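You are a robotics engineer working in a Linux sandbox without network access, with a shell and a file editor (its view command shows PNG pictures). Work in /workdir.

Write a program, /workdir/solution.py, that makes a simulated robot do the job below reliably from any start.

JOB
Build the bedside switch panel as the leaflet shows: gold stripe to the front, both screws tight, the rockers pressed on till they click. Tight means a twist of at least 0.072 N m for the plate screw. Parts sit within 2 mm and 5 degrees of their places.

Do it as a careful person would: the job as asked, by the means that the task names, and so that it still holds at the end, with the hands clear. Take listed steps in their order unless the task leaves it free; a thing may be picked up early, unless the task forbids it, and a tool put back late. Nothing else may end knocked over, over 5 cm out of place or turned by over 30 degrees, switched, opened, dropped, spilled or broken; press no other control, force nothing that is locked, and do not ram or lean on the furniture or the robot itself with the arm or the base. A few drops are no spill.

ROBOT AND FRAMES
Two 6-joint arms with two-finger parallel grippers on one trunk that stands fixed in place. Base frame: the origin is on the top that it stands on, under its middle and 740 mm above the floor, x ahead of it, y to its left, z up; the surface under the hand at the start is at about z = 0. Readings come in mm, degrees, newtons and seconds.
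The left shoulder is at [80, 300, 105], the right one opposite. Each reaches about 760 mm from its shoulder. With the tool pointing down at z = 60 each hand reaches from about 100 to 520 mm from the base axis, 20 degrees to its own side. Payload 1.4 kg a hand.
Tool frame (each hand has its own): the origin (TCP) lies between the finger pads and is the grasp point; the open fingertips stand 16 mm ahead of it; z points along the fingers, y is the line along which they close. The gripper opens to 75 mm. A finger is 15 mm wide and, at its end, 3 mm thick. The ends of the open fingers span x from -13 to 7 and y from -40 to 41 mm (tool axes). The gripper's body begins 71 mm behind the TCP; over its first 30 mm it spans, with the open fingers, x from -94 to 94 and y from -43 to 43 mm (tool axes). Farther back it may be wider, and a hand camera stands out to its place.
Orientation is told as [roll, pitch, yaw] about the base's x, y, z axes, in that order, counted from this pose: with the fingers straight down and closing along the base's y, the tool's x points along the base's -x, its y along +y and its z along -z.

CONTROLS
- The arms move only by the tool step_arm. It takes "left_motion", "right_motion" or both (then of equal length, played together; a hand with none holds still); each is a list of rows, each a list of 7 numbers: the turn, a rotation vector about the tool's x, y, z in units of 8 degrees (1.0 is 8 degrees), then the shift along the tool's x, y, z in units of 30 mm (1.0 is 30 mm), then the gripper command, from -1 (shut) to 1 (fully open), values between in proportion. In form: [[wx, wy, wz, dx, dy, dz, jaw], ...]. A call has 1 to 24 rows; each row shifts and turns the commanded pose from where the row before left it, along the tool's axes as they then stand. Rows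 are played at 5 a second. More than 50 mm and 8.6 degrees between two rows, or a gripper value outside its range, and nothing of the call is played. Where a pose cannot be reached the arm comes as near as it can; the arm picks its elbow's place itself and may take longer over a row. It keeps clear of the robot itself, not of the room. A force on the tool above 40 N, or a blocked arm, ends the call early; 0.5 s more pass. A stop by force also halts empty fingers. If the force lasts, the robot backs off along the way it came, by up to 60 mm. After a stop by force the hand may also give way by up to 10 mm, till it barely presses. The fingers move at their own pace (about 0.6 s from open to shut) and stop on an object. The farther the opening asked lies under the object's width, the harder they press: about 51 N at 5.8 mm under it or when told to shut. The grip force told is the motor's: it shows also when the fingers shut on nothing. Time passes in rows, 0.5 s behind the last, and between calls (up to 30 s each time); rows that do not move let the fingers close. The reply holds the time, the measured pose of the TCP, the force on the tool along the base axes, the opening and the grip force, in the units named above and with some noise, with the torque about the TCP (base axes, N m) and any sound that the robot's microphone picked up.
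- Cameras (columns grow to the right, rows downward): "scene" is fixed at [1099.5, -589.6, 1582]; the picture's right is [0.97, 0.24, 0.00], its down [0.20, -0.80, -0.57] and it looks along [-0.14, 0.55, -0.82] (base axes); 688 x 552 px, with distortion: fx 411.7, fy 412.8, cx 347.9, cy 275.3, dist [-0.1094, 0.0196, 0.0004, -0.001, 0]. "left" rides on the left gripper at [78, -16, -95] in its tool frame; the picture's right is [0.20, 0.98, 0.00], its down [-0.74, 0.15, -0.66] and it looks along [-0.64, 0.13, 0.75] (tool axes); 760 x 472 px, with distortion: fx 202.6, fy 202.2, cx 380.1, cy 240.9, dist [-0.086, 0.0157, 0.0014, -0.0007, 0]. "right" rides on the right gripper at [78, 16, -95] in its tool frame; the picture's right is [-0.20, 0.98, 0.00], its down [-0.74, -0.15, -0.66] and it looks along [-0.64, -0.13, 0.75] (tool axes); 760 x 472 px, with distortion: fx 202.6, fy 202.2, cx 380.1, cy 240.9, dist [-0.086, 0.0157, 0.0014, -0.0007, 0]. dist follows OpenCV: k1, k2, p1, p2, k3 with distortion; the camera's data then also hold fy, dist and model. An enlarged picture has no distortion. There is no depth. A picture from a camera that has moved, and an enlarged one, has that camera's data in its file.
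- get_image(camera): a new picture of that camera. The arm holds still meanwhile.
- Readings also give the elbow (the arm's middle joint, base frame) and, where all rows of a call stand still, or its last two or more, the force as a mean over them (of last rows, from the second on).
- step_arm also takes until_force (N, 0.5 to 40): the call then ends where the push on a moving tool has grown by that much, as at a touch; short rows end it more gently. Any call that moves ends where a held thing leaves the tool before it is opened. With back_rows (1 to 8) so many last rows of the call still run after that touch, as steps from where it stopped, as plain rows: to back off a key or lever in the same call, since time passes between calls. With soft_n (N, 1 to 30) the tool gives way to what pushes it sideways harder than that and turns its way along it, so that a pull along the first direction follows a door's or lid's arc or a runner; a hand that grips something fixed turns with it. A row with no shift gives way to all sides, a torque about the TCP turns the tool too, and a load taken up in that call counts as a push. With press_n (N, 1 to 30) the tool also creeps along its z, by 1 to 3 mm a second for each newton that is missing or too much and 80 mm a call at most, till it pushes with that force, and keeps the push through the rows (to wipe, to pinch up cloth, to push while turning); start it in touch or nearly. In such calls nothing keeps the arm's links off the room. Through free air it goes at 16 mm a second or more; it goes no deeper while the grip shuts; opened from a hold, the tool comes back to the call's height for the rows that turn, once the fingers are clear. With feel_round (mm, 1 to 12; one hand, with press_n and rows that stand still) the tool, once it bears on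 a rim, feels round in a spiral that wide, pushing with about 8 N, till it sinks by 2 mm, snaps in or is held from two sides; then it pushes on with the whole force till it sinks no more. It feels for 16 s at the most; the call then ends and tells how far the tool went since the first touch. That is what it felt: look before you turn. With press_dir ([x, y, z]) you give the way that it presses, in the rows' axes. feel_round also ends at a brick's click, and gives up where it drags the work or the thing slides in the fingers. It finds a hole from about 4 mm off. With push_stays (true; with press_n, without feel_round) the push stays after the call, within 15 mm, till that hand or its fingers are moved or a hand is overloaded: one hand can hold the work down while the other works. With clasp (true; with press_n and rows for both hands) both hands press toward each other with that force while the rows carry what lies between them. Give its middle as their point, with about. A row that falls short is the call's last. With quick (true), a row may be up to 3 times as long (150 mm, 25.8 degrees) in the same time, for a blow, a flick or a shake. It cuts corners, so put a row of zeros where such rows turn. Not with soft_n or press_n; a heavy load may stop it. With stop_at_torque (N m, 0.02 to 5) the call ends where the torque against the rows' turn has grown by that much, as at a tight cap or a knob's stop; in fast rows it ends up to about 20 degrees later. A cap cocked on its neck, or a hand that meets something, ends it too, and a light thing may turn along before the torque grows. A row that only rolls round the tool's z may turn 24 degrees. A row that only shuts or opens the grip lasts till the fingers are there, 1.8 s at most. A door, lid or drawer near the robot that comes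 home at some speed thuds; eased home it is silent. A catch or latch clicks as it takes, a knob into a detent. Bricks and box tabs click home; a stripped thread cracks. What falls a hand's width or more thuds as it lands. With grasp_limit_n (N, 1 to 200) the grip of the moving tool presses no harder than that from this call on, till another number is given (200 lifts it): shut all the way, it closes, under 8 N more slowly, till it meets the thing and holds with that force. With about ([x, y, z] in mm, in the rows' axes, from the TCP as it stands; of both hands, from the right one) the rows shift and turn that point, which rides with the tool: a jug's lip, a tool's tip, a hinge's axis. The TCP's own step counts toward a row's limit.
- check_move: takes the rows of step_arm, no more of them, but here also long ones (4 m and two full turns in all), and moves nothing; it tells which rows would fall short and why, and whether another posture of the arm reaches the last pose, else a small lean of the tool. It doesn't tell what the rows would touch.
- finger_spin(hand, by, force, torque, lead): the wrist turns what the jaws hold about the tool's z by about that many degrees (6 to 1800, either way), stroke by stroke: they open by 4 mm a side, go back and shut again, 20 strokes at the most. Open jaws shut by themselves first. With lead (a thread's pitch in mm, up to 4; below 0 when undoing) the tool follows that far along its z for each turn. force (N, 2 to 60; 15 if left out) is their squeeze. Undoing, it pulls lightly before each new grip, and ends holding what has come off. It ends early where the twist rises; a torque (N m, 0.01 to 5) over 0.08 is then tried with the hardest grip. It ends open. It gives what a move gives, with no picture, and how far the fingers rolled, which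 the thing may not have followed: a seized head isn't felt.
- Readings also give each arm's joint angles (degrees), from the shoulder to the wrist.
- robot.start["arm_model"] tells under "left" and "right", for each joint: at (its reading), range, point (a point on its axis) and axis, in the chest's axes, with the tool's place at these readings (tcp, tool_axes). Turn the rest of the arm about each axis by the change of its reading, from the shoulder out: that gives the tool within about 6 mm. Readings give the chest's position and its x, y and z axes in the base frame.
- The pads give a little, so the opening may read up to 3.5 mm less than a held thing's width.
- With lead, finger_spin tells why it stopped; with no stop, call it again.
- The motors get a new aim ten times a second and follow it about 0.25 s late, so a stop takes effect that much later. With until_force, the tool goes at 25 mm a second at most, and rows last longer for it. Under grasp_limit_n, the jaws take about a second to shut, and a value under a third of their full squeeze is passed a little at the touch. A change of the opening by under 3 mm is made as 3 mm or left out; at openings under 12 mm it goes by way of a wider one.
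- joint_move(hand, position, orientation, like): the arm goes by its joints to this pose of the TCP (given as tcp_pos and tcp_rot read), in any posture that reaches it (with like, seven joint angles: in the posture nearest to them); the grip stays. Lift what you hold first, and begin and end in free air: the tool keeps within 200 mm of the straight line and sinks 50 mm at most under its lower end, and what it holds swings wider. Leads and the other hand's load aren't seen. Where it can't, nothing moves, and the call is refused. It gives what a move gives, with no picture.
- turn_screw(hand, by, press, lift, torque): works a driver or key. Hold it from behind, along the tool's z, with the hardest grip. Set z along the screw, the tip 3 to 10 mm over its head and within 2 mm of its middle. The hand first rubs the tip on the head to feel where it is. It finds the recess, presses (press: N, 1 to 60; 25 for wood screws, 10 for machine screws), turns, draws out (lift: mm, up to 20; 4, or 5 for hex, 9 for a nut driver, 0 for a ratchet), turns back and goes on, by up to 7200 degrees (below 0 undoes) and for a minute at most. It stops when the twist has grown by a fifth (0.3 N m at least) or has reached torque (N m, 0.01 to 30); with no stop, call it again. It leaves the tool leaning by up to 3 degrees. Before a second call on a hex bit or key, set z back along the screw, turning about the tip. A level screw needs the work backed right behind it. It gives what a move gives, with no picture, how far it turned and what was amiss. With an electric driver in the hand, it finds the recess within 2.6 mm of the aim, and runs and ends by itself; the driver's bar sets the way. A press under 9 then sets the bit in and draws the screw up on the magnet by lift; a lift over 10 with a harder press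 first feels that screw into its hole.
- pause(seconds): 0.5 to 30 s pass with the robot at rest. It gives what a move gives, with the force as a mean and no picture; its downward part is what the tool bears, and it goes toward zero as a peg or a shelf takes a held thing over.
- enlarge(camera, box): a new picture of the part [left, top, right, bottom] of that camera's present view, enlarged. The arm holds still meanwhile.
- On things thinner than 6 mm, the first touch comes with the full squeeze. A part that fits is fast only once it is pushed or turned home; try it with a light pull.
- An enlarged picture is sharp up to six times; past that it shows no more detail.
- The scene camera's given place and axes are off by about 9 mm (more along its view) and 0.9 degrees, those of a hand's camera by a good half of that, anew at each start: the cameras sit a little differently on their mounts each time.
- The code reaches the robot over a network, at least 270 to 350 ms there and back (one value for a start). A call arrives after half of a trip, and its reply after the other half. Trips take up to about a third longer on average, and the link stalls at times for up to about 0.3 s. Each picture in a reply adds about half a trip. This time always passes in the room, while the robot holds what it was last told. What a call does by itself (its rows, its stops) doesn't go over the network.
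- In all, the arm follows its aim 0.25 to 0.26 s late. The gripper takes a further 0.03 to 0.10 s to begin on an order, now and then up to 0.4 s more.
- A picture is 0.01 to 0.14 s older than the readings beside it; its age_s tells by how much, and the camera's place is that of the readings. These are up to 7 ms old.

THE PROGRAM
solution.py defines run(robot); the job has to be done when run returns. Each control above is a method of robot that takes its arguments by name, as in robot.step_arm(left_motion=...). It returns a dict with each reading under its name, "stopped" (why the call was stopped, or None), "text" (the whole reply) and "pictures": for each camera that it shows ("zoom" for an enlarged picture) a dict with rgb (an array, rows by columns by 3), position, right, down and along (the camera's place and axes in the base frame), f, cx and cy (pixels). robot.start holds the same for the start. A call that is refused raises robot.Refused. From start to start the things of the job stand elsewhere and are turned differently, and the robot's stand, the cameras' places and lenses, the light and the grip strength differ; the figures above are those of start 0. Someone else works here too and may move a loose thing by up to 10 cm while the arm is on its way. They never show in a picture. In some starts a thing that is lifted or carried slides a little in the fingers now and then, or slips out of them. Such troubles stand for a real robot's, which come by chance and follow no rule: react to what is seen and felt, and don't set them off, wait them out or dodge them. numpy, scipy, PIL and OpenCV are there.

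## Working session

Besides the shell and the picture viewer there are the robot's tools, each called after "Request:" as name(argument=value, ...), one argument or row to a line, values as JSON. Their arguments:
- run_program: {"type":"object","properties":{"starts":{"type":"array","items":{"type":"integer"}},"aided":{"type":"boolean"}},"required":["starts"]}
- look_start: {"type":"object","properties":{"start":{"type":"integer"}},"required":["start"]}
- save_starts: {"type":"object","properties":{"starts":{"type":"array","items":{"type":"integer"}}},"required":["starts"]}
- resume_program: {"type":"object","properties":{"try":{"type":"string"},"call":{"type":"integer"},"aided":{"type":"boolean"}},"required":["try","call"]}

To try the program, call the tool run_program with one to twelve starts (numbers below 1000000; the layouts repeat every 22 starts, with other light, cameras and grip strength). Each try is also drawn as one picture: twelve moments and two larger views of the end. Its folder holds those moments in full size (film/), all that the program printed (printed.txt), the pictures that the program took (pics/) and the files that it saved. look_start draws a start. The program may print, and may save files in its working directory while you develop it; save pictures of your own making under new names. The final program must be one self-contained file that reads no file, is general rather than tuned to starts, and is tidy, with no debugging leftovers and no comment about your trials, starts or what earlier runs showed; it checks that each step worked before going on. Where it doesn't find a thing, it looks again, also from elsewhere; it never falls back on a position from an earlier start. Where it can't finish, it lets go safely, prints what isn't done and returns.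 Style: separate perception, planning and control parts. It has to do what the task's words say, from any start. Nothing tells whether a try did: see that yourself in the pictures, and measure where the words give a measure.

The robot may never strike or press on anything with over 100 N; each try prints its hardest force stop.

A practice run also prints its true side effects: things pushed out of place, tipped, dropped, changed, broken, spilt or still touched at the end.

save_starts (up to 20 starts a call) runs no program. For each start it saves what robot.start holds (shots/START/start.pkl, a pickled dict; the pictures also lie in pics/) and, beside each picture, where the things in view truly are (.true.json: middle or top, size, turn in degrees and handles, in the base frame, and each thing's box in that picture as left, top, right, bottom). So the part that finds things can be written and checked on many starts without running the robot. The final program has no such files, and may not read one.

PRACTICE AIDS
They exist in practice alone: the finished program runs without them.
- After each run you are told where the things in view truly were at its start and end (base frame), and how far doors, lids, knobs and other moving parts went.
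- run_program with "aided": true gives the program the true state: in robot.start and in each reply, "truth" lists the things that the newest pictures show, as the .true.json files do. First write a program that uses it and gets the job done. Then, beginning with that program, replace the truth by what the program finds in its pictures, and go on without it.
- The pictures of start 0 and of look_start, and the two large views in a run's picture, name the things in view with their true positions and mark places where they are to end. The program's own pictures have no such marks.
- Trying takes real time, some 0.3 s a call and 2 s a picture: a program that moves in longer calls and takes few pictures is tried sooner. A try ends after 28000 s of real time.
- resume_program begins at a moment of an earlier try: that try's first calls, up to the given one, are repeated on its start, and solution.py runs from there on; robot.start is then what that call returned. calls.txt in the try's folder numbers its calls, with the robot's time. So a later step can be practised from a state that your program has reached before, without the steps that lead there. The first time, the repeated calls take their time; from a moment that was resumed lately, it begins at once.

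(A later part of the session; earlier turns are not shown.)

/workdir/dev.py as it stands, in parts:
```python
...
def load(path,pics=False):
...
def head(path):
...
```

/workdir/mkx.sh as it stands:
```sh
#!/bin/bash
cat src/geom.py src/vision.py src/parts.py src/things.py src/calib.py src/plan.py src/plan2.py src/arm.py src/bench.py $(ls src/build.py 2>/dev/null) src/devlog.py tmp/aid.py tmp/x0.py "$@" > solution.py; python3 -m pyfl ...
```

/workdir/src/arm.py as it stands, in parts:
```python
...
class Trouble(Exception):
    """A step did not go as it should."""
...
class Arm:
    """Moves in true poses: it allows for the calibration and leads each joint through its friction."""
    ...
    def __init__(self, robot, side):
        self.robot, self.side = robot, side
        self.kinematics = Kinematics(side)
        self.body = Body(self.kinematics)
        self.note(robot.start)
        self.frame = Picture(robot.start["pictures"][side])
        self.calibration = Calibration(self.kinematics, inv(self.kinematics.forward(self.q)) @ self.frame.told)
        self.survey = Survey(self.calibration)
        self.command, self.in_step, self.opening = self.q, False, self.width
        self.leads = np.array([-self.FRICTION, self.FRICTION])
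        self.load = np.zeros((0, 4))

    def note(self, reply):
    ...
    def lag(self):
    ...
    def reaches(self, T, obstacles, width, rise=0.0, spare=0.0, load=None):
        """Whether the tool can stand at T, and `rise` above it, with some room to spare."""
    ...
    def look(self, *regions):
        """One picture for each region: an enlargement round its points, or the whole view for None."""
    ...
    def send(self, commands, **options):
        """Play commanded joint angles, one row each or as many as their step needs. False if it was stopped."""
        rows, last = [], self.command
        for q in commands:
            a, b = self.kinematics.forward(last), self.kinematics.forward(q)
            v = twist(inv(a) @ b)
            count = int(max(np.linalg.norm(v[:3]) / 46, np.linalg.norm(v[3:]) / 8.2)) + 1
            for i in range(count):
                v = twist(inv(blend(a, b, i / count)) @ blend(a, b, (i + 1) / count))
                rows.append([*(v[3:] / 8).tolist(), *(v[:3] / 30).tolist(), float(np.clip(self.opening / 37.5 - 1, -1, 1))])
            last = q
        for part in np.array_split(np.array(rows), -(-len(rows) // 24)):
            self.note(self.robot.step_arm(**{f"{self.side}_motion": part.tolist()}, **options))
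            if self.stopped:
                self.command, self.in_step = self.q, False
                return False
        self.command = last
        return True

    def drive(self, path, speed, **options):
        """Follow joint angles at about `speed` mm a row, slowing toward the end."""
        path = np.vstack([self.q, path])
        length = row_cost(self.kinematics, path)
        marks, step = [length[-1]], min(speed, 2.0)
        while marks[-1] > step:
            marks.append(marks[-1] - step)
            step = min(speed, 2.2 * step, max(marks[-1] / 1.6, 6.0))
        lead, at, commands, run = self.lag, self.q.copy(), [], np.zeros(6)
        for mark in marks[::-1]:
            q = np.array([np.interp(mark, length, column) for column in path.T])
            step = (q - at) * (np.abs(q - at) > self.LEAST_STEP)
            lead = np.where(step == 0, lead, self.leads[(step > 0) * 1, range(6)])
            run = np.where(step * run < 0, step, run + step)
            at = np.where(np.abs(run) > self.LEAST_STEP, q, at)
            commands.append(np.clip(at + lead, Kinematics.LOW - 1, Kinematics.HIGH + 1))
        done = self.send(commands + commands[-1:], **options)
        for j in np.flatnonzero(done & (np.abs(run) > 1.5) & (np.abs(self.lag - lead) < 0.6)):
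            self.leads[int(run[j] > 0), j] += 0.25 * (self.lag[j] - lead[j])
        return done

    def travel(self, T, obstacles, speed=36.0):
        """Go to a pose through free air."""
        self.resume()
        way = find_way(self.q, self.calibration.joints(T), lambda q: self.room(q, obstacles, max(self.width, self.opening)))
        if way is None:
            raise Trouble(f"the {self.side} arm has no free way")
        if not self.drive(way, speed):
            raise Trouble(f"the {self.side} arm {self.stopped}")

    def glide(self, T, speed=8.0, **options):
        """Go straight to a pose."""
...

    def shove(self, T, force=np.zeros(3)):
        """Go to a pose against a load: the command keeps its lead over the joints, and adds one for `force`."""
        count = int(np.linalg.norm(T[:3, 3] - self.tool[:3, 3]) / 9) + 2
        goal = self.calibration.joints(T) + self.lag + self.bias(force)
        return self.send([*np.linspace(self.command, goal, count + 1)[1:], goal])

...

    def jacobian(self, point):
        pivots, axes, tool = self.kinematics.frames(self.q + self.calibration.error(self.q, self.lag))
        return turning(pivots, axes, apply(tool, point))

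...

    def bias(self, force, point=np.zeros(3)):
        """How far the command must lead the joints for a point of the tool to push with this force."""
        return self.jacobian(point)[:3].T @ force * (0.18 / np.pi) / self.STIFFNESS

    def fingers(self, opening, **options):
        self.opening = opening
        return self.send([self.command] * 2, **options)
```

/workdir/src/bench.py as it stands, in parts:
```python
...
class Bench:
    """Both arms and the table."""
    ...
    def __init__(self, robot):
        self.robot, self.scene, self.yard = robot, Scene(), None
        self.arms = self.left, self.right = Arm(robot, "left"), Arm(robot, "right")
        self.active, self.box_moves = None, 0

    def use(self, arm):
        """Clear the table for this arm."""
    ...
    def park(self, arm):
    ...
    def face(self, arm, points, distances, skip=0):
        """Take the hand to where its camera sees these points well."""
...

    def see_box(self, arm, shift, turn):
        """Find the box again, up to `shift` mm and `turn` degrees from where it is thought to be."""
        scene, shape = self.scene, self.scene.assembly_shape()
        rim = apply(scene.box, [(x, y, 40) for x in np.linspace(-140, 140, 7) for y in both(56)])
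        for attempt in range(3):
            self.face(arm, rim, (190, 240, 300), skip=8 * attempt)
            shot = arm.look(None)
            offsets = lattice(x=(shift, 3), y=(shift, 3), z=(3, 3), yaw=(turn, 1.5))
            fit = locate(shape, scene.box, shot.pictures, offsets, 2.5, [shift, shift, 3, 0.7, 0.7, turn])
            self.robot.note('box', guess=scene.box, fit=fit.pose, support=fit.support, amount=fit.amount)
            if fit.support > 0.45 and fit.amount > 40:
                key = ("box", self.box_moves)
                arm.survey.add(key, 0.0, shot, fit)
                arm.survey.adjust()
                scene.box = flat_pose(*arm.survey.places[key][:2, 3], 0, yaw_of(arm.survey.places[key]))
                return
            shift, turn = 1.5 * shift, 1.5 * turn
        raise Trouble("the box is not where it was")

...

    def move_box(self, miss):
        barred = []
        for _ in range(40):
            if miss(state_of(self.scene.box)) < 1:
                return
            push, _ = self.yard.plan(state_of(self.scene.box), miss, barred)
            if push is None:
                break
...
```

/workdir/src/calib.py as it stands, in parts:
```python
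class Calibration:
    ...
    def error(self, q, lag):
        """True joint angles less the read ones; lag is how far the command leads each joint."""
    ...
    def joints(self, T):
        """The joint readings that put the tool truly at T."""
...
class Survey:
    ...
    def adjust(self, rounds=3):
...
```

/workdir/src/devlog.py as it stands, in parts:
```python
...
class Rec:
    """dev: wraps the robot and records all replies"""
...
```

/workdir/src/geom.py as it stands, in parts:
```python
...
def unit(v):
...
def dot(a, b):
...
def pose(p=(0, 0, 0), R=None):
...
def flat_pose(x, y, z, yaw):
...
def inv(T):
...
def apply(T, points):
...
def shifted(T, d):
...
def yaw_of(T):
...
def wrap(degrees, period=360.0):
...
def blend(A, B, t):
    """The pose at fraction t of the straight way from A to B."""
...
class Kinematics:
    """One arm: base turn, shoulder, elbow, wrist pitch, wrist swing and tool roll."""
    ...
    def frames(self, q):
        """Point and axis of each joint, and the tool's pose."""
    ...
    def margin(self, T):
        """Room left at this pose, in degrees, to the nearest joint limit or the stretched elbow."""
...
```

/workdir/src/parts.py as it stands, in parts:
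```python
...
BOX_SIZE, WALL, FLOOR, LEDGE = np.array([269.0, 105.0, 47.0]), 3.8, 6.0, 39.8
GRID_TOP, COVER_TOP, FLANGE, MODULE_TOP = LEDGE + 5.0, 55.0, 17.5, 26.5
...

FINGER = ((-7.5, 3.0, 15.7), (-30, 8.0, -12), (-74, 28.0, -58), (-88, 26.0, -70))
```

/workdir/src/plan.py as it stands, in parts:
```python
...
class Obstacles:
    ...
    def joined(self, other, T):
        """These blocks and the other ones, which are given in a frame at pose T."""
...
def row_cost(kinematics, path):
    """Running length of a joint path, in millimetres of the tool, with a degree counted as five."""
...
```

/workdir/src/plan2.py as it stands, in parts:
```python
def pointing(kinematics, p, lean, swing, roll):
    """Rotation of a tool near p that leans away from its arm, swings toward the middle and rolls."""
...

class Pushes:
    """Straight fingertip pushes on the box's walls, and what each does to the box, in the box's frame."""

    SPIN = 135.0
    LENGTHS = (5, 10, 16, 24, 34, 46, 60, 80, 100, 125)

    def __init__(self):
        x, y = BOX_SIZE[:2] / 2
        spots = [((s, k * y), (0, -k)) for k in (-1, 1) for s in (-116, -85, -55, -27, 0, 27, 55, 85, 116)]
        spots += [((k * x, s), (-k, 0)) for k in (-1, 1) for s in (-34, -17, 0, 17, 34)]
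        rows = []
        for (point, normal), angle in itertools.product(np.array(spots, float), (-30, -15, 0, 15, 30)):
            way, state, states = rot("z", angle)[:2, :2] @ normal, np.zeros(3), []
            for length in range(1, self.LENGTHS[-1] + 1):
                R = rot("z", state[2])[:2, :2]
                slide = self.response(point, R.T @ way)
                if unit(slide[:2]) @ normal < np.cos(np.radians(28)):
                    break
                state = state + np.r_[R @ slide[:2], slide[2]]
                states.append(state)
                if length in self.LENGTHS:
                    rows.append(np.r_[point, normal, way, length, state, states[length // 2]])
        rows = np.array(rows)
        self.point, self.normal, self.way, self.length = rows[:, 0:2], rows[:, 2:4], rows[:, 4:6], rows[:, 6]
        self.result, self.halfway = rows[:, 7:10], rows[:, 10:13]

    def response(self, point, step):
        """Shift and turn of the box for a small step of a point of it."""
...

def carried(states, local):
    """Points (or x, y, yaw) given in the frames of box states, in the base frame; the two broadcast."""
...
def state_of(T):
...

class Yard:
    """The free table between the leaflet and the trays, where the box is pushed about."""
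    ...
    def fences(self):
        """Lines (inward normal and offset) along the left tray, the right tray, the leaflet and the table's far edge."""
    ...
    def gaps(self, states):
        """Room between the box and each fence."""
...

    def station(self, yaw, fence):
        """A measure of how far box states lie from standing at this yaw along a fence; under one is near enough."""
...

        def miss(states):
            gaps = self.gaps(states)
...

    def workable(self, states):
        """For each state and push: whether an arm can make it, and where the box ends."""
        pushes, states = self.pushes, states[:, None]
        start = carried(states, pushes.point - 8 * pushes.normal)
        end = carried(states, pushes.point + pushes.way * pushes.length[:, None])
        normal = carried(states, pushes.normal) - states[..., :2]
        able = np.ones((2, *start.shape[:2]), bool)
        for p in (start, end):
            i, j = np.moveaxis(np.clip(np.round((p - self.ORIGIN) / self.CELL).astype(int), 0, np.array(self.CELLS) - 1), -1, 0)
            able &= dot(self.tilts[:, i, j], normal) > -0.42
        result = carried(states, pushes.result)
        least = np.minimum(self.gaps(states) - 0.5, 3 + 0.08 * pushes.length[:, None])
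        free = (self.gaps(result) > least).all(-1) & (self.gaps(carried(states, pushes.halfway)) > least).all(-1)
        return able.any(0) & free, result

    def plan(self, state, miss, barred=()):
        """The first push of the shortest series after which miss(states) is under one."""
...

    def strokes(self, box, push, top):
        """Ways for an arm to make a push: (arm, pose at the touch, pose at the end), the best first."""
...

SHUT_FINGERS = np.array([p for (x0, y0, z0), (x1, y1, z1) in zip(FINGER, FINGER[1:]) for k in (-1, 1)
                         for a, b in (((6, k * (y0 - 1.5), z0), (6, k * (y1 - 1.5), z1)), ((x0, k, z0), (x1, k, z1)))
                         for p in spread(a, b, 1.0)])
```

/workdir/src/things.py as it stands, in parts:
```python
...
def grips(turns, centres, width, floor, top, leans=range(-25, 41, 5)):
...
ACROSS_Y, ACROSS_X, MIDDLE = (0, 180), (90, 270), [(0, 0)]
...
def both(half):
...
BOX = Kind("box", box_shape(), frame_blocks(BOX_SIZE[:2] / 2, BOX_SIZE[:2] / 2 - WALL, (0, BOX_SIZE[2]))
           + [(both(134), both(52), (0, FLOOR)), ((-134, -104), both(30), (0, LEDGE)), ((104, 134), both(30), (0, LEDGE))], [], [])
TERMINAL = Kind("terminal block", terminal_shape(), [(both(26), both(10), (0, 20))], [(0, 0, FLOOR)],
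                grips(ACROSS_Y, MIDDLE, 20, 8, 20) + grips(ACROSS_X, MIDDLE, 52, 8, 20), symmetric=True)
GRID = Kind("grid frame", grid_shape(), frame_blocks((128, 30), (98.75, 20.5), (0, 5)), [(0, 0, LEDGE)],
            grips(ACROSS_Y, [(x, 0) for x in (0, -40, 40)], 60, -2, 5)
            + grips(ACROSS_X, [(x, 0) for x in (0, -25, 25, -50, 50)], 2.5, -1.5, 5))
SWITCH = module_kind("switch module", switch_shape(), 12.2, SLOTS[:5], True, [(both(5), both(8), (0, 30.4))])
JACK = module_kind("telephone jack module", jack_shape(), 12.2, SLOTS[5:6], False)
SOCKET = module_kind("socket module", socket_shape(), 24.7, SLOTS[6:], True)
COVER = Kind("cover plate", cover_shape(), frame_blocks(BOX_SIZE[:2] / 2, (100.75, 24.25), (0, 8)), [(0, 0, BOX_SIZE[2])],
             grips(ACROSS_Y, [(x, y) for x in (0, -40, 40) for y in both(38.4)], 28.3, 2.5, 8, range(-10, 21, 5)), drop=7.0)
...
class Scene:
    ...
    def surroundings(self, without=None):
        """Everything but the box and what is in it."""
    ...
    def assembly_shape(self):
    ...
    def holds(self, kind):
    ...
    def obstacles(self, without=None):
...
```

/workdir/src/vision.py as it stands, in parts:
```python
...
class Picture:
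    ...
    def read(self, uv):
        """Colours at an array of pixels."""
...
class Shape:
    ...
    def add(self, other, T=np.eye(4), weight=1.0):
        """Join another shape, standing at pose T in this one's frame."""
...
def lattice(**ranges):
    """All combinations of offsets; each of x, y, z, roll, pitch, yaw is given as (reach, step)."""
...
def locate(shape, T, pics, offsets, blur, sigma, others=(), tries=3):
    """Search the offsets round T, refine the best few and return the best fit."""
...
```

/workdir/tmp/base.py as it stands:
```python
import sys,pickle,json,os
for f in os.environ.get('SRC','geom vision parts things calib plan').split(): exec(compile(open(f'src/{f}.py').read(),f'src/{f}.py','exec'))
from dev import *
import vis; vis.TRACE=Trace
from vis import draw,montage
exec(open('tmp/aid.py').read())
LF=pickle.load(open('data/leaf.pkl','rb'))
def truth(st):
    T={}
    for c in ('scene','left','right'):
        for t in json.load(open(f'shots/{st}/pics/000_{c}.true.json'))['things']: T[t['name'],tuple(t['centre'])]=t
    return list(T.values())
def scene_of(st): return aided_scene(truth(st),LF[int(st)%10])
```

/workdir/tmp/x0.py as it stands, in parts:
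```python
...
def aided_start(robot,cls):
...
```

```bash
cd /workdir
python3 - <<'E'
p='/workdir/src/plan2.py';s=open(p).read()
a=s.index('class Pushes:');b=s.index('def carried')
s=s[:a]+'''class Pushes:
    """Fingertip pushes square to the box's walls, and what each does to the box, in the box's frame."""

    SPIN, DRAG = 120.0, 9.0
    LENGTHS = (6, 10, 15, 21, 28, 37, 48, 60, 75, 92, 112, 135)

    def __init__(self):
        x, y = BOX_SIZE[:2] / 2
        along = (-116, -85, -58, -35, -16, 0, 16, 35, 58, 85, 116)
        spots = [(s, k * y, 0, -k, False) for k in (-1, 1) for s in along]
        spots += [(k * x, s, -k, 0, False) for k in (-1, 1) for s in (-36, -18, 0, 18, 36)]
        spots += [(s, k * (y - WALL), 0, k, True) for k in (-1, 1) for s in along[1:-1]]
        spots += [(k * 104, s, k, 0, True) for k in (-1, 1) for s in (-16, 0, 16)]
        rows = np.array([(*spot, length) for spot in spots for length in self.LENGTHS], float)
        self.point, self.normal, self.inner, self.length = rows[:, 0:2], rows[:, 2:4], rows[:, 4] > 0, rows[:, 5]
        self.lever = self.point[:, 0] * self.normal[:, 1] - self.point[:, 1] * self.normal[:, 0]
        self.result, self.halfway = self.motion(1.0), self.motion(0.5)

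    def motion(self, fraction):
        """The box's x, y and yaw after this fraction of each push."""
        slide = fraction * self.length / (1 + (self.lever / self.SPIN) ** 2)
        turn = slide * self.lever / self.SPIN ** 2
        chord = self.normal * (slide * np.sinc(turn / (2 * np.pi)))[:, None]
        return np.c_[carried(np.c_[0 * chord, np.degrees(turn / 2)], chord), np.degrees(turn)]


'''+s[b:]
a=s.index('    def workable(');b=s.index('    def plan(')
s=s[:a]+'''    def workable(self, states):
        """For each state and push: whether an arm can make it, and where the box ends."""
        pushes, states = self.pushes, states[:, None]
        result = carried(states, pushes.result)
        able = np.ones((2, *result.shape[:2]), bool)
        for state, back in ((states, 8), (result, 0)):
            cell = np.round((carried(state, pushes.point - back * pushes.normal) - self.ORIGIN) / self.CELL).astype(int)
            i, j = np.moveaxis(np.clip(cell, 0, np.array(self.CELLS) - 1), -1, 0)
            able &= dot(self.tilts[:, i, j], carried(state, pushes.normal) - state[..., :2]) > -0.03
        least = np.minimum(self.gaps(states) - 0.5, 2 + 0.06 * pushes.length[:, None])
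        free = (self.gaps(result) > least).all(-1) & (self.gaps(carried(states, pushes.halfway)) > least).all(-1)
        return able.any(0) & free & ~(pushes.inner & bool(self.scene.holds(GRID))), result

'''+s[b:]
a=s.index('    def strokes(');b=s.index('SHUT_FINGERS = ')
s=s[:a]+'''    def strokes(self, push):
        """Ways for an arm to make a push, the best first: the arm, its tool's poses and the wall's normals on the way."""
        pushes, found = self.pushes, []
        top = COVER_TOP if self.scene.holds(COVER) else LEDGE if pushes.inner[push] and pushes.normal[push, 0] else BOX_SIZE[2]
        states = carried(state_of(self.scene.box), np.array([pushes.motion(t)[push] for t in np.linspace(0, 1, 7)]))
        points = carried(states, pushes.point[push])
        normals = np.c_[carried(states, pushes.normal[push]) - states[:, :2], np.zeros(7)]
        for arm, (lean, swing), roll in itertools.product(self.arms, self.TILTS, range(-100, 101, 20)):
            R = pointing(arm.kinematics, np.r_[points[3], 0], lean, swing, roll)
            finger = SHUT_FINGERS @ R.T
            rise = min(top - 16, self.TIP_HEIGHT) - finger[:, 2].min()
            finger = finger[finger[:, 2] + rise < top]
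            ahead = finger @ normals.T
            overhang = (ahead.max(0) - ahead[finger[:, 2] < finger[:, 2].min() + 8].max(0)).max()
            way = [pose(np.r_[p - finger[a > a.max() - 0.7].mean(0)[:2], rise], R) for p, a in zip(points, ahead.T)]
            if overhang < 0.8 and min(arm.kinematics.margin(T) for T in way[::6]) > 4:
                toward = min((normals @ R[:, 2]).min(), 0.25)
                found.append((np.hypot(lean, swing) - 100 * toward + abs(roll) / 10, arm, way, normals))
        return [item[1:] for item in sorted(found, key=lambda item: item[0])]


'''+s[b:]
open(p,'w').write(s)

p='/workdir/src/arm.py';s=open(p).read()
a=s.index('    def drive(');b=s.index('    def travel(')
s=s[:a]+'''    def drive(self, path, speed, force=None, **options):
        """Follow joint angles at about `speed` mm a row, slowing toward the end, the fingertips pushing with `force`."""
        path = np.vstack([self.q, path])
        length = row_cost(self.kinematics, path)
        marks, step = [length[-1]], min(speed, 2.0)
        while marks[-1] > step:
            marks.append(marks[-1] - step)
            step = min(speed, 2.2 * step, max(marks[-1] / 1.6, 6.0))
        lead = np.clip(self.lag - self.strain, *self.leads)
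        at, commands, run, before = self.q.copy(), [], np.zeros(6), self.strain
        for i, mark in enumerate(marks[::-1]):
            q = np.array([np.interp(mark, length, column) for column in path.T])
            step = (q - at) * (np.abs(q - at) > self.LEAST_STEP)
            lead = np.where(step == 0, lead, self.leads[(step > 0) * 1, range(6)])
            run = np.where(step * run < 0, step, run + step)
            at = np.where(np.abs(run) > self.LEAST_STEP, q, at)
            self.strain = np.zeros(6) if force is None else self.bias(force, TIP, q)
            fading = max(0.0, 1 - (i + 1) / min(3, len(marks)))
            commands.append(np.clip(at + lead + self.strain + fading * (before - self.strain), Kinematics.LOW - 1, Kinematics.HIGH + 1))
        done = self.send(commands + commands[-1:], **options)
        for j in np.flatnonzero(done & (force is None) & (np.abs(run) > 1.5) & (np.abs(self.lag - lead) < 0.6)):
            self.leads[int(run[j] > 0), j] += 0.25 * (self.lag[j] - lead[j])
        return done

'''+s[b:]
a=s.index('    def shove(');b=s.index('    def miss(')
s=s[:a]+s[b:]
s=s.replace('''    def jacobian(self, point):
        pivots, axes, tool = self.kinematics.frames(self.q + self.calibration.error(self.q, self.lag))''','''    def jacobian(self, point, q=None):
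        q = self.q if q is None else q
        pivots, axes, tool = self.kinematics.frames(q + self.calibration.error(q, self.lag))''')
s=s.replace('''    def bias(self, force, point=np.zeros(3)):''','''    def bias(self, force, point, q=None):''').replace("self.jacobian(point)[:3].T @ force","self.jacobian(point, q)[:3].T @ force")
s=s.replace('''    def fingers(self''','''    def give(self, direction):
        """Millimetres that the fingertips give way along a direction for each newton."""
        return direction @ self.jacobian(TIP)[:3] @ self.bias(direction, TIP)

    def fingers(self''')
s=s.replace("self.load = np.zeros((0, 4))","self.load, self.strain = np.zeros((0, 4)), np.zeros(6)")
s=s.replace("self.command, self.in_step = self.q, False\n","self.command, self.strain, self.in_step = self.q, np.zeros(6), False\n")
open(p,'w').write(s)

p='/workdir/src/parts.py';s=open(p).read()
s=s.replace("FINGER = ((","TIP = np.array([0.0, 0.0, 15.0])\nFINGER = ((")
open(p,'w').write(s)

p='/workdir/src/bench.py';s=open(p).read()
a=s.index('    def see_box(');b=s.index('    def move_box(')
s=s[:a]+'''    def see_box(self, arm, shift, turn, guesses=()):
        """Find the box again, up to `shift` mm and `turn` degrees from where it is thought to be or from other guesses."""
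        scene, shape = self.scene, self.scene.assembly_shape()
        rim = apply(scene.box, [(x, y, 40) for x in np.linspace(-140, 140, 7) for y in both(56)])
        for attempt in range(3):
            self.face(arm, rim, (190, 240, 300), skip=8 * attempt)
            shot = arm.look(None)
            offsets = lattice(x=(shift, 3), y=(shift, 3), z=(3, 3), yaw=(turn, 1.5))
            for guess in (scene.box, *guesses):
                fit = locate(shape, guess, shot.pictures, offsets, 2.5, [shift, shift, 3, 0.7, 0.7, turn])
                self.robot.note('box', guess=scene.box, fit=fit.pose, support=fit.support, amount=fit.amount)
                if fit.support > 0.55 and fit.amount > 40:
                    key = ("box", self.box_moves)
                    arm.survey.add(key, 0.0, shot, fit)
                    arm.survey.adjust()
                    scene.box = flat_pose(*arm.survey.places[key][:2, 3], 0, yaw_of(arm.survey.places[key]))
                    return
            shift, turn = 1.5 * shift, 1.5 * turn
        raise Trouble("the box is not where it was")

    def push(self, push):
        """Make one push and see what came of it; False if no arm can make it."""
        scene, pushes = self.scene, self.yard.pushes
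        length, first = pushes.length[push], scene.box
        state = carried(state_of(first), pushes.result[push])
        last = flat_pose(*state[:2], 0, state[2])
        before, around, assembly = scene.obstacles(), scene.surroundings(), scene.assembly()
        for arm, way, normals in self.yard.strokes(push):
            start = shifted(way[0], -8 * normals[0])
            later = around.joined(assembly, shifted(last, 5 * normals[-1]))
            if arm.reaches(start, before, 0, rise=30, spare=1) and arm.reaches(way[-1], later, 0, rise=30):
                break
        else:
            return False
        self.use(arm).opening = 0
        arm.travel(shifted(start, 30 * Z), before)
        arm.glide(start, 14)
        self.box_moves += 1
        share = 1 / np.hypot(1, pushes.lever[push] / pushes.SPIN)
        force, done = 0.8 * self.drag * share, 0
        log = []
        for stop in ((3, 6) if length > 50 else (6,)) + (6, 6):
            path = [arm.calibration.joints(T) for T in way[min(done, stop):stop + 1]]
            if not arm.drive(path, 10, force * normals[stop]):
                break
            short, done = arm.miss(way[stop], TIP)[:3] @ normals[stop], stop + 1
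            log.append((stop / 6, arm.tool, arm.lag, arm.force, force, short))
            force = np.clip(force + 0.9 * short / arm.give(normals[stop]), 0, 20)
            if stop == 6 and short < 2.5:
                self.drag += 0.4 * (force / share - self.drag)
                break
        reached = arm.tool
        away = shifted(pose(reached[:3, 3], way[-1][:3, :3]), -8 * normals[-1])
        arm.glide(away, 12)
        arm.glide(shifted(away, 30 * Z), 20)
        self.robot.note('push', before=first, after=last, touch=way[0], end=way[-1], reached=reached, push=push, side=arm.side, log=log,
                        point=pushes.point[push], normal=pushes.normal[push], way=pushes.normal[push], length=length)
        scene.box = last
        self.see_box(arm, 10 + 0.12 * length, 4 + 0.05 * length, [blend(first, last, t) for t in (0.66, 0.33, 0)])
        return True

'''+s[b:]
s=s.replace("self.active, self.box_moves = None, 0","self.active, self.box_moves, self.drag = None, 0, Pushes.DRAG")
open(p,'w').write(s)
E
cat > tmp/p1.py <<'E'
import os;os.environ['SRC']='geom vision parts things calib plan plan2 arm'
from dev import head;exec(head('tmp/base.py'))
class R: pass
def fake_arms(st):
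    r=R();r.start=pickle.load(open(f'shots/{st}/start.pkl','rb'));A=[Arm(r,s) for s in('left','right')]
    return A
def can(yard,push):
    scene=yard.scene;pushes=yard.pushes;state=carried(state_of(scene.box),pushes.result[push]);last=flat_pose(*state[:2],0,state[2])
    before,around,assembly=scene.obstacles(),scene.surroundings(),scene.assembly()
    for arm,way,normals in yard.strokes(push):
        if arm.reaches(shifted(way[0],-8*normals[0]),before,0,rise=30,spare=1) and arm.reaches(way[-1],around.joined(assembly,shifted(last,5*normals[-1])),0,rise=30): return arm.side[0]
if __name__=='__main__':
  for st in sys.argv[1:]:
    s=scene_of(st);t0=time.time();yard=Yard(s,fake_arms(st));P=yard.pushes
    rng=np.random.default_rng(0)
    for name,put in(((0,1),(TERMINAL,GRID)),((0,0),(SWITCH,JACK,SOCKET)),((90,2),(COVER,)),((0,0),())):
        miss=yard.station(*name);log='';t0=time.time();S0=S=state_of(s.box);barred=[]
        while miss(S)>1 and len(log)<80:
            p,n=yard.plan(S,miss,barred)
            if p is None: log+='FAIL';break
            c=can(yard,p)
            if not c: barred+=list(np.flatnonzero((P.point==P.point[p]).all(1)&(P.length>=P.length[p])));log+='x';continue
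            barred=[];L=P.length[p];S=carried(S,P.result[p]+rng.normal(size=3)*(1+.03*L,1+.03*L,.3+.02*L));log+=f'{n}{c}{"i"*int(P.inner[p])} ';s.box=flat_pose(*S[:2],0,S[2])
        print(st,S0.round(),name,log,round(time.time()-t0,1))
        for k in put:
            for t,seat in zip([t for t in s.things if t.kind is k],k.seats): t.seat=seat
E
(./py tmp/p1.py 1 0 3 > tmp/a.txt 2>&1 & ./py tmp/p1.py 7 4 9 >tmp/b.txt 2>&1; wait; cat tmp/a.txt tmp/b.txt)
```

```text
1 [504.  17.  52.] (0, 1) 3r 3l 2li 1l  1.6
1 [ 474. -108.    2.] (0, 0) 3r 3r 3r 2r  2.3
1 [448. 108.  -1.] (90, 2) FAIL 6.1
1 [448. 108.  -1.] (0, 0)  0.0
0 [473.  -3. -49.] (0, 1) 3r 2l x2l xxxx1ri  1.8
0 [468. -95.   4.] (0, 0) 2r 1r  0.4
0 [445. 105.   0.] (90, 2) 8l 7l 8r 6r 6r 5r 5r 3l 3r 2r xxxxx1r  21.0
0 [368.   9.  92.] (0, 0) xxxxxx5r xxxxxxxxxxxxx5l 4l 3l 2r 2r 1r  34.5
3 [487.  -8. 146.] (0, 1) 9li 8l 7l 7ri 6l 6r 5l 4ri 3l 3l 2ri xx1l  19.9
3 [462. -90.   4.] (0, 0) 3r 2r 2r 1r  1.2
3 [457. 114.   1.] (90, 2) 11l 10l 9l 8r 7r 8r 7l xxxxxx9l xx9r 8l 9r x7l 8l xx8r xxx8l 8r xxx9l 8r xxxxx8r  125.4
3 [508.   4.  78.] (0, 0) 7l 6r 5l xxxx6l 11l 11l FAIL 16.2
7 [500. -11.  16.] (0, 1) 3r 2l 2l 1l  1.1
7 [ 476. -144.   -5.] (0, 0) 3r 2r 2r 1r  1.3
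7 [455.  48.  -3.] (90, 2) FAIL 5.5
7 [455.  48.  -3.] (0, 0)  0.0
4 [520. -21.  46.] (0, 1) 4ri 3l xx4ri 3r 2ri x2r xx2l 1ri  7.8
4 [ 462. -117.    4.] (0, 0) 2r 2r 1r  0.4
4 [457. 106.   1.] (90, 2) 7l 6l 6r xx6r 6l 5l 5l 5r 4r 3r 1l  24.4
4 [382. -33.  86.] (0, 0) 5r 4l 3r 2r 1r  4.0
9 [ 472.   78. -168.] (0, 1) 10li 9l 8li 8r xx7r 6r 5r 4li 3r 3li 2l 1l  30.3
9 [461. -93.   5.] (0, 0) 4r 3r 2r 1r 1l  2.3
9 [472. 110.   1.] (90, 2) 11l 11l 10r 10r 9r x10l xxxxx10r xx9l 8r 9l xxx9r xxxx9r xx9l xx8r 10l 8r xxxx9l  145.0
9 [521.  -6.  72.] (0, 0) xxx5r xxx5l 7r 6r 5l 8r 5l 4r 3l 2r 2r 1r  17.7
```

```bash
cd /workdir
python3 - <<'E'
p='/workdir/src/things.py';s=open(p).read()
s=s.replace("((104, 134), both(30), (0, LEDGE))], [], [])","""((104, 134), both(30), (0, LEDGE))], [],
           grips(ACROSS_Y, [(x, y) for x in range(-99, 100, 33) for y in both(50.6)], WALL, 24, 47, range(0, 41, 10)))""")
open(p,'w').write(s)

p='/workdir/src/plan2.py';s=open(p).read()
s=s.replace("""        spots = [(s, k * y, 0, -k, False) for k in (-1, 1) for s in along]
        spots += [(k * x, s, -k, 0, False) for k in (-1, 1) for s in (-36, -18, 0, 18, 36)]
        spots += [(s, k * (y - WALL), 0, k, True) for k in (-1, 1) for s in along[1:-1]]
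        spots += [(k * 104, s, k, 0, True) for k in (-1, 1) for s in (-16, 0, 16)]
""","""        spots = [(s, k * y, 0, -k) for k in (-1, 1) for s in along]
        spots += [(k * x, s, -k, 0) for k in (-1, 1) for s in (-36, -18, 0, 18, 36)]
""")
s=s.replace("self.point, self.normal, self.inner, self.length = rows[:, 0:2], rows[:, 2:4], rows[:, 4] > 0, rows[:, 5]","self.point, self.normal, self.length = rows[:, 0:2], rows[:, 2:4], rows[:, 4]")
s=s.replace(" & ~(pushes.inner & bool(self.scene.holds(GRID))), result",", result")
s=s.replace("        top = COVER_TOP if self.scene.holds(COVER) else LEDGE if pushes.inner[push] and pushes.normal[push, 0] else BOX_SIZE[2]\n","")
s=s.replace("rise = min(top - 16, self.TIP_HEIGHT) - finger","rise = self.TIP_HEIGHT - finger").replace("+ rise < top]","+ rise < COVER_TOP]")
a=s.index('    def station(');b=s.index('    def workable(')
s=s[:a]+'''    def route(self, state, goal):
        """Box states from one to the other, about 12 mm apart, that keep off the fences."""
        way = np.r_[goal[:2] - state[:2], wrap(goal[2] - state[2])]
        t = np.linspace(0, 1, int(np.linalg.norm(way * (1, 1, 2.2)) / 12) + 3)[:, None]
        states, normals = state + t * way, self.fences()[:, :2]
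        wanted = np.minimum(16, np.minimum(self.gaps(state) + 60 * t, self.gaps(goal) + 60 * (1 - t)))
        for _ in range(30):
            states[1:-1] = (states[:-2] + 6 * states[1:-1] + states[2:]) / 8
            states[:, :2] += 0.7 * np.maximum(wanted - self.gaps(states), 0) @ normals
        return states

    def hold_for(self, route, opening):
        """The arm and the grip on a wall that take the box farthest along a route, and over how many of its states."""
        around, before, best = self.scene.surroundings(), self.scene.obstacles(), (-np.inf, None, None, 0)
        for arm, grip in itertools.product(self.arms, BOX.grips):
            if arm.reaches(placed(route[0]) @ grip.pose, before, opening, rise=30, spare=1):
                count = 1
                while count < len(route) and arm.reaches(placed(route[count]) @ grip.pose, around, opening, 30, spare=2):
                    count += 1
                merit = count + 3 * (count == len(route)) - grip.lean / 40 - abs(grip.centre[0]) / 100
                if count > 1 and merit > best[0]:
                    best = merit, arm, grip, count
        return best[1:]

'''+s[b:]
s=s.replace('''class Yard:''','''def placed(state):
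    return flat_pose(state[0], state[1], 0, state[2])


def friction(state, later):
    """Force and moment (N mm) about its middle that slide the box on toward a later state, for each newton of drag."""
    motion = np.r_[later[:2] - state[:2], Pushes.SPIN * np.radians(wrap(later[2] - state[2]))]
    fx, fy, moment = unit(motion)
    return np.array([fx, fy, 0, 0, 0, moment * Pushes.SPIN])


class Station:
    """A place for the box: along a fence of the yard, at about this yaw, with gaps (and their play) to two fences."""

    def __init__(self, yard, yaw, wanted):
        self.yard, self.fences = yard, list(wanted)
        self.gap, self.play = np.array(list(wanted.values()), float).T
        normals = yard.fences()[self.fences, :2]
        self.state = np.array([0, 0, yaw + wrap(np.degrees(np.arctan2(normals[0, 1], normals[0, 0])) + 90 - yaw, 180)])
        self.state[:2] = np.linalg.solve(normals, self.gap - yard.gaps(self.state)[self.fences])

    def miss(self, states):
        """How far box states lie from here; under one is near enough."""
        off = np.abs(self.yard.gaps(states)[..., self.fences] - self.gap) / self.play
        return np.maximum(off.max(-1), np.abs(wrap(states[..., 2] - self.state[2])) / 5)


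class Yard:''')
open(p,'w').write(s)

p='/workdir/src/arm.py';s=open(p).read()
s=s.replace('''    def drive(self, path, speed, force=None, **options):
        """Follow joint angles at about `speed` mm a row, slowing toward the end, the fingertips pushing with `force`."""
        path = np.vstack([self.q, path])
''','''    def drive(self, path, speed, strains=None, **options):
        """Follow joint angles at about `speed` mm a row, slowing toward the end; `strains` lead them against a load."""
        loaded = strains is not None
        strains = np.broadcast_to(strains if loaded else 0.0, np.shape(path))
        path, strains = np.vstack([self.q, path]), np.vstack([strains[:1], strains])
''')
s=s.replace("self.strain = np.zeros(6) if force is None else self.bias(force, TIP, q)","self.strain = np.array([np.interp(mark, length, column) for column in strains.T])")
s=s.replace("done & (force is None) &","(done and not loaded) &")
a=s.index('    def bias(');b=s.index('    def give(')
s=s[:a]+'''    def bias(self, load, point, q=None):
        """How far the command must lead the joints for a point of the tool to give this force (and moment, N mm)."""
        J = self.jacobian(point, q)
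        return (J[:3] * 180 / np.pi).T @ load[:3] / 1000 / self.STIFFNESS + J[3:len(load)].T @ load[3:] / 1000 / self.STIFFNESS

'''+s[b:]
open(p,'w').write(s)

p='/workdir/src/bench.py';s=open(p).read()
s=s.replace("if not arm.drive(path, 10, force * normals[stop]):","if not arm.drive(path, 10, [arm.bias(force * normals[stop], TIP, q) for q in path]):")
s=s.replace("""        state = carried(state_of(first), pushes.result[push])
        last = flat_pose(*state[:2], 0, state[2])
""","""        last = placed(carried(state_of(first), pushes.result[push]))
""")
s=s.replace("self.drag","self.friction")
a=s.index('    def move_box(')
s=s[:a]+'''    def drag(self, station):
        """Pinch a wall of the open box and draw it toward a station, as far as one grip allows."""
        scene, opening = self.scene, WALL + 12
        route = self.yard.route(state_of(scene.box), station.state)
        arm, grip, count = self.yard.hold_for(route, opening)
        if arm is None:
            return False
        self.use(arm).opening = opening
        arm.travel(shifted(scene.box @ grip.pose, 35 * Z), scene.obstacles())
        arm.glide(scene.box @ grip.pose, 12)
        arm.fingers(0, grasp_limit_n=200)
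        self.box_moves += 1
        held = inv(arm.tool) @ scene.box
        log = [];first=scene.box
        stops = [*range(5, count - 3, 8), count - 1]
        for begin, end in zip([0] + stops + stops[-1:] * 2, stops + stops[-1:] * 2):
            state = state_of(arm.tool @ held)
            if begin == end and np.linalg.norm(wrap(route[end] - state) * (1, 1, 2)) < 5:
                break
            states = np.vstack([state, route[min(begin + 1, end):end + 1]])
            path = [arm.calibration.joints(placed(s) @ inv(held)) for s in states[1:]]
            loads = [friction(a, b) for a, b in zip(states, states[1:])]
            strains = [arm.bias(self.friction * load, held[:3, 3], q) for load, q in zip(loads, path)]
            if not arm.drive(path, 10, strains):
                break
            short = wrap(route[end] - state_of(arm.tool @ held))
            gives = arm.jacobian(held[:3, 3]) @ arm.bias(loads[-1], held[:3, 3])
            work = loads[-1][[0, 1, 5]] * (1, 1, np.pi / 180)
            self.friction = np.clip(self.friction + 0.6 * (work @ short) / (work @ gives[[0, 1, 5]]), 3, 20)
            log.append((begin, end, short, self.friction, arm.width, arm.lag, arm.force, arm.tool @ held))
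        scene.box = placed(state_of(arm.tool @ held))
        arm.glide(arm.tool)
        arm.fingers(opening)
        arm.glide(shifted(arm.tool, 35 * Z), 15)
        self.robot.note('drag', before=first, after=scene.box, goal=route[count - 1], side=arm.side, log=log, grip=(grip.turn, grip.lean, grip.centre), count=(count, len(route)))
        self.see_box(arm, 18, 9)
        return True

    def move_box(self, station):
        barred, pushes = [], self.yard.pushes
        for _ in range(40):
            state = state_of(self.scene.box)
            if station.miss(state) < 1:
                return
            if self.scene.holds(COVER) or not self.drag(station):
                push, _ = self.yard.plan(state, station.miss, barred)
                if push is None:
                    break
                alike = (pushes.point == pushes.point[push]).all(1) & (pushes.length >= pushes.length[push])
                barred = [] if self.push(push) else barred + list(np.flatnonzero(alike))
        raise Trouble("the box can't be brought to where it is needed")
'''
open(p,'w').write(s)
E
cat >> tmp/aid.py <<'E'
def stations(yard):
    return dict(R0=Station(yard,0,{1:(12,9),2:(20,14)}),L0=Station(yard,0,{0:(12,9),2:(20,14)}),M90=Station(yard,90,{2:(26,12),1:(30,15)}))
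E
cat >> tmp/p1.py <<'E'
E
cat > tmp/p4.py <<'E'
from dev import head;exec(head('tmp/p1.py'))
for st in sys.argv[1:]:
    s=scene_of(st);yard=Yard(s,fake_arms(st));P=yard.pushes;ST=stations(yard);rng=np.random.default_rng(0)
    for name,put in(('R0',(TERMINAL,GRID)),('L0',(SWITCH,JACK,SOCKET)),('M90',(COVER,)),('L0',())):
        miss=ST[name].miss;log='';t0=time.time();S0=S=state_of(s.box);barred=[]
        while miss(S)>1 and len(log)<80:
            if not s.holds(COVER):
                r=yard.route(S,ST[name].state);arm,g,c=yard.hold_for(r,16)
                if arm is None: log+='FAIL';break
                S=r[c-1]+rng.normal(size=3)*(3,3,1.5);log+=f'{arm.side[0]}{g.lean}@{g.centre[0]:.0f}:{c}/{len(r)} '
            else:
                p,n=yard.plan(S,miss,barred)
                if p is None: log+='FAIL';break
                c=can(yard,p)
                if not c: barred+=list(np.flatnonzero((P.point==P.point[p]).all(1)&(P.length>=P.length[p])));log+='x';continue
                barred=[];L=P.length[p];S=carried(S,P.result[p]+rng.normal(size=3)*(1+.03*L,1+.03*L,.3+.02*L));log+=f'{n}{c} '
            s.box=placed(S)
        print(st,S0.round(),name,log,round(time.time()-t0,1))
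        for k in put:
            for t,seat in zip([t for t in s.things if t.kind is k],k.seats): t.seat=seat
E
(./py tmp/p4.py 1 0 3 > tmp/a.txt 2>&1 & ./py tmp/p4.py 7 4 9 >tmp/b.txt 2>&1; wait; cat tmp/a.txt tmp/b.txt)
```

```text
1 [504.  17.  52.] R0 r40@-99:7/17 r40@-33:12/12  0.5
1 [ 473. -113.    1.] L0 r30@-33:9/21 l40@-33:13/13  0.5
1 [456. 109.   0.] M90 l20@99:19/23 l30@0:7/7  1.3
1 [386. -10.  93.] L0 5l 4r 3l 2r 1r  3.2
0 [473.  -3. -49.] R0 r20@99:10/15 r0@0:7/7  0.9
0 [ 464. -108.    2.] L0 r30@-33:13/21 l40@-33:10/10  0.9
0 [447. 109.   0.] M90 l30@-33:4/23 r40@-33:20/20  0.5
0 [377.  -7.  93.] L0 x5l 4r 3l 2r 1r  4.4
3 [487.  -8. 146.] R0 l40@99:13/30 r40@-66:15/20 r30@0:8/8  1.3
3 [466. -95.   1.] L0 r40@-33:11/20 l30@-33:11/11  0.6
3 [453. 110.  -2.] M90 l20@99:10/22 r40@-66:14/14  0.7
3 [385.   4.  90.] L0 5l 4l 3r 3r 2r 1r  2.9
7 [500. -11.  16.] R0 r40@-66:5/15 r40@-33:10/11  0.4
7 [ 466. -139.   -1.] L0 r40@-33:12/19 l20@0:9/9  0.7
7 [456.  59.   0.] M90 l30@99:13/22 l20@33:11/11  0.9
7 [382. -41.  90.] L0 x5l 4r 3l 2r 1r  4.0
4 [520. -21.  46.] R0 r30@0:15/15  0.8
4 [ 454. -119.    5.] L0 r40@-33:16/22 l30@-33:8/8  1.3
4 [460. 113.  -1.] M90 l40@-33:7/24 r40@-33:18/18  0.6
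4 [369. -20.  87.] L0 x5r 4l 3r 2l 2r 1r  4.8
9 [ 472.   78. -168.] R0 l10@-33:6/37 r40@99:13/32 l40@-33:17/21 r40@-33:8/8  1.7
9 [456. -97.   4.] L0 r40@-33:10/20 l30@-33:12/12  0.6
9 [461. 109.  -0.] M90 l20@99:19/22 l20@0:6/6  1.3
9 [386.   2.  89.] L0 5l 4r 3l 3r 2r 1r 1l  3.0
```

```bash
cd /workdir; cat > tmp/x2.py <<'E'
def run(robot):
    robot=Rec(robot);b=aided_start(robot,Bench);ST=stations(b.yard)
    try:
        for i,st in enumerate(('R0','L0','M90','L0')):
            if i==3: b.drag=lambda s:False
            n=b.box_moves;b.move_box(ST[st]);print(st,b.box_moves-n,state_of(b.scene.box).round(),robot.n)
    except Trouble as e: print(e)
    b.park(b.active)
E
./mkx.sh tmp/x2.py
```

```text
(no output)
```

Request:
run_program(
  starts=[1,3],
  aided=true,
)

```text
start 1: the program ran to its end; ended at 393 s after 151 calls; force stops 0; side effects: none; picture: runs/014_start1/film.png
truly, at the start (base frame, mm): wall box middle [504.0, 17.0, 24.0], turned 52.0 degrees; grid frame middle [515.0, -316.0, 17.0], turned 90.0 degrees; switch module middle [563.0, 211.0, 19.0], turned 90.0 degrees; switch module middle [563.0, 263.0, 19.0], turned 90.0 degrees; cover plate middle [403.0, -316.0, 18.0], turned 90.0 degrees; switch module middle [563.0, 315.0, 19.0], turned 90.0 degrees; switch module middle [581.0, 418.0, 19.0], turned -30.0 degrees; switch module middle [469.0, 481.0, 15.0], turned -89.0 degrees; terminal block middle [580.0, -316.0, 14.0], turned 90.0 degrees; telephone jack module middle [400.0, 207.0, 17.0], turned 90.0 degrees; socket module middle [400.0, 270.0, 17.0], turned 90.0 degrees; switch rocker middle [487.0, 211.0, 10.0], turned 90.0 degrees; switch rocker middle [487.0, 419.0, 10.0], turned 90.0 degrees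; switch rocker middle [487.0, 263.0, 10.0], turned 90.0 degrees; switch rocker middle [471.0, 308.0, 10.0], turned 59.0 degrees; switch rocker middle [487.0, 367.0, 10.0], turned 90.0 degrees
truly, at the end (base frame, mm): wall box middle [458.0, 113.0, 24.0], turned 0.0 degrees; grid frame middle [515.0, -316.0, 17.0], turned 90.0 degrees; switch module middle [563.0, 211.0, 19.0], turned 90.0 degrees; switch module middle [563.0, 263.0, 19.0], turned 90.0 degrees; cover plate middle [403.0, -316.0, 18.0], turned 90.0 degrees; switch module middle [563.0, 315.0, 19.0], turned 90.0 degrees; switch module middle [581.0, 418.0, 19.0], turned -30.0 degrees; switch module middle [469.0, 481.0, 15.0], turned -89.0 degrees; terminal block middle [580.0, -316.0, 14.0], turned 90.0 degrees; telephone jack module middle [400.0, 207.0, 17.0], turned 90.0 degrees; socket module middle [400.0, 270.0, 17.0], turned 90.0 degrees; switch rocker middle [487.0, 211.0, 10.0], turned 90.0 degrees; switch rocker middle [487.0, 419.0, 10.0], turned 90.0 degrees; switch rocker middle [487.0, 263.0, 10.0], turned 90.0 degrees; switch rocker middle [471.0, 308.0, 10.0], turned 59.0 degrees; switch rocker middle [487.0, 367.0, 10.0], turned 90.0 degrees
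leaflet [309. -12.  93.] 0.75
R0 2 [ 471. -112.    0.] 43
L0 2 [458. 107.  -2.] 64
M90 2 [387.  -1.  94.] 87
L0 7 [458. 112.   0.] 150

start 3: the program ran to its end; ended at 392 s after 146 calls; force stops 0; side effects: none; picture: runs/014_start3/film.png
truly, at the start (base frame, mm): wall box middle [487.0, -8.0, 24.0], turned 146.0 degrees; grid frame middle [504.0, -301.0, 17.0], turned 92.0 degrees; switch module middle [563.0, 211.0, 19.0], turned 90.0 degrees; switch module middle [585.0, 489.0, 15.0], turned -64.0 degrees; cover plate middle [392.0, -304.0, 18.0], turned 92.0 degrees; switch module middle [563.0, 315.0, 19.0], turned 90.0 degrees; switch module middle [563.0, 367.0, 19.0], turned 90.0 degrees; switch module middle [563.0, 419.0, 19.0], turned 90.0 degrees; terminal block middle [569.0, -299.0, 14.0], turned 92.0 degrees; telephone jack module middle [400.0, 207.0, 17.0], turned 90.0 degrees; socket module middle [400.0, 270.0, 17.0], turned 90.0 degrees; switch rocker middle [467.0, 221.0, 10.0], turned 72.0 degrees; switch rocker middle [487.0, 419.0, 10.0], turned 90.0 degrees; switch rocker middle [487.0, 263.0, 10.0], turned 90.0 degrees; switch rocker middle [473.0, 306.0, 10.0], turned -84.0 degrees; switch rocker middle [487.0, 367.0, 10.0], turned 90.0 degrees
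truly, at the end (base frame, mm): wall box middle [454.0, 106.0, 24.0], turned -3.0 degrees; grid frame middle [504.0, -301.0, 17.0], turned 92.0 degrees; switch module middle [562.0, 212.0, 19.0], turned 90.0 degrees; switch module middle [585.0, 489.0, 15.0], turned -64.0 degrees; cover plate middle [392.0, -304.0, 18.0], turned 92.0 degrees; switch module middle [562.0, 316.0, 19.0], turned 90.0 degrees; switch module middle [562.0, 368.0, 19.0], turned 90.0 degrees; switch module middle [562.0, 420.0, 19.0], turned 90.0 degrees; terminal block middle [569.0, -299.0, 14.0], turned 92.0 degrees; telephone jack module middle [399.0, 209.0, 17.0], turned 90.0 degrees; socket module middle [399.0, 272.0, 17.0], turned 90.0 degrees; switch rocker middle [466.0, 223.0, 10.0], turned 71.0 degrees; switch rocker middle [486.0, 421.0, 10.0], turned 90.0 degrees; switch rocker middle [486.0, 264.0, 10.0], turned 90.0 degrees; switch rocker middle [472.0, 308.0, 10.0], turned -84.0 degrees; switch rocker middle [486.0, 368.0, 10.0], turned 90.0 degrees
leaflet [306.  -0.  90.] 0.8
R0 3 [463. -96.   2.] 58
L0 2 [456. 104.  -2.] 79
M90 2 [387.   3.  90.] 102
L0 5 [451. 105.  -3.] 145
```

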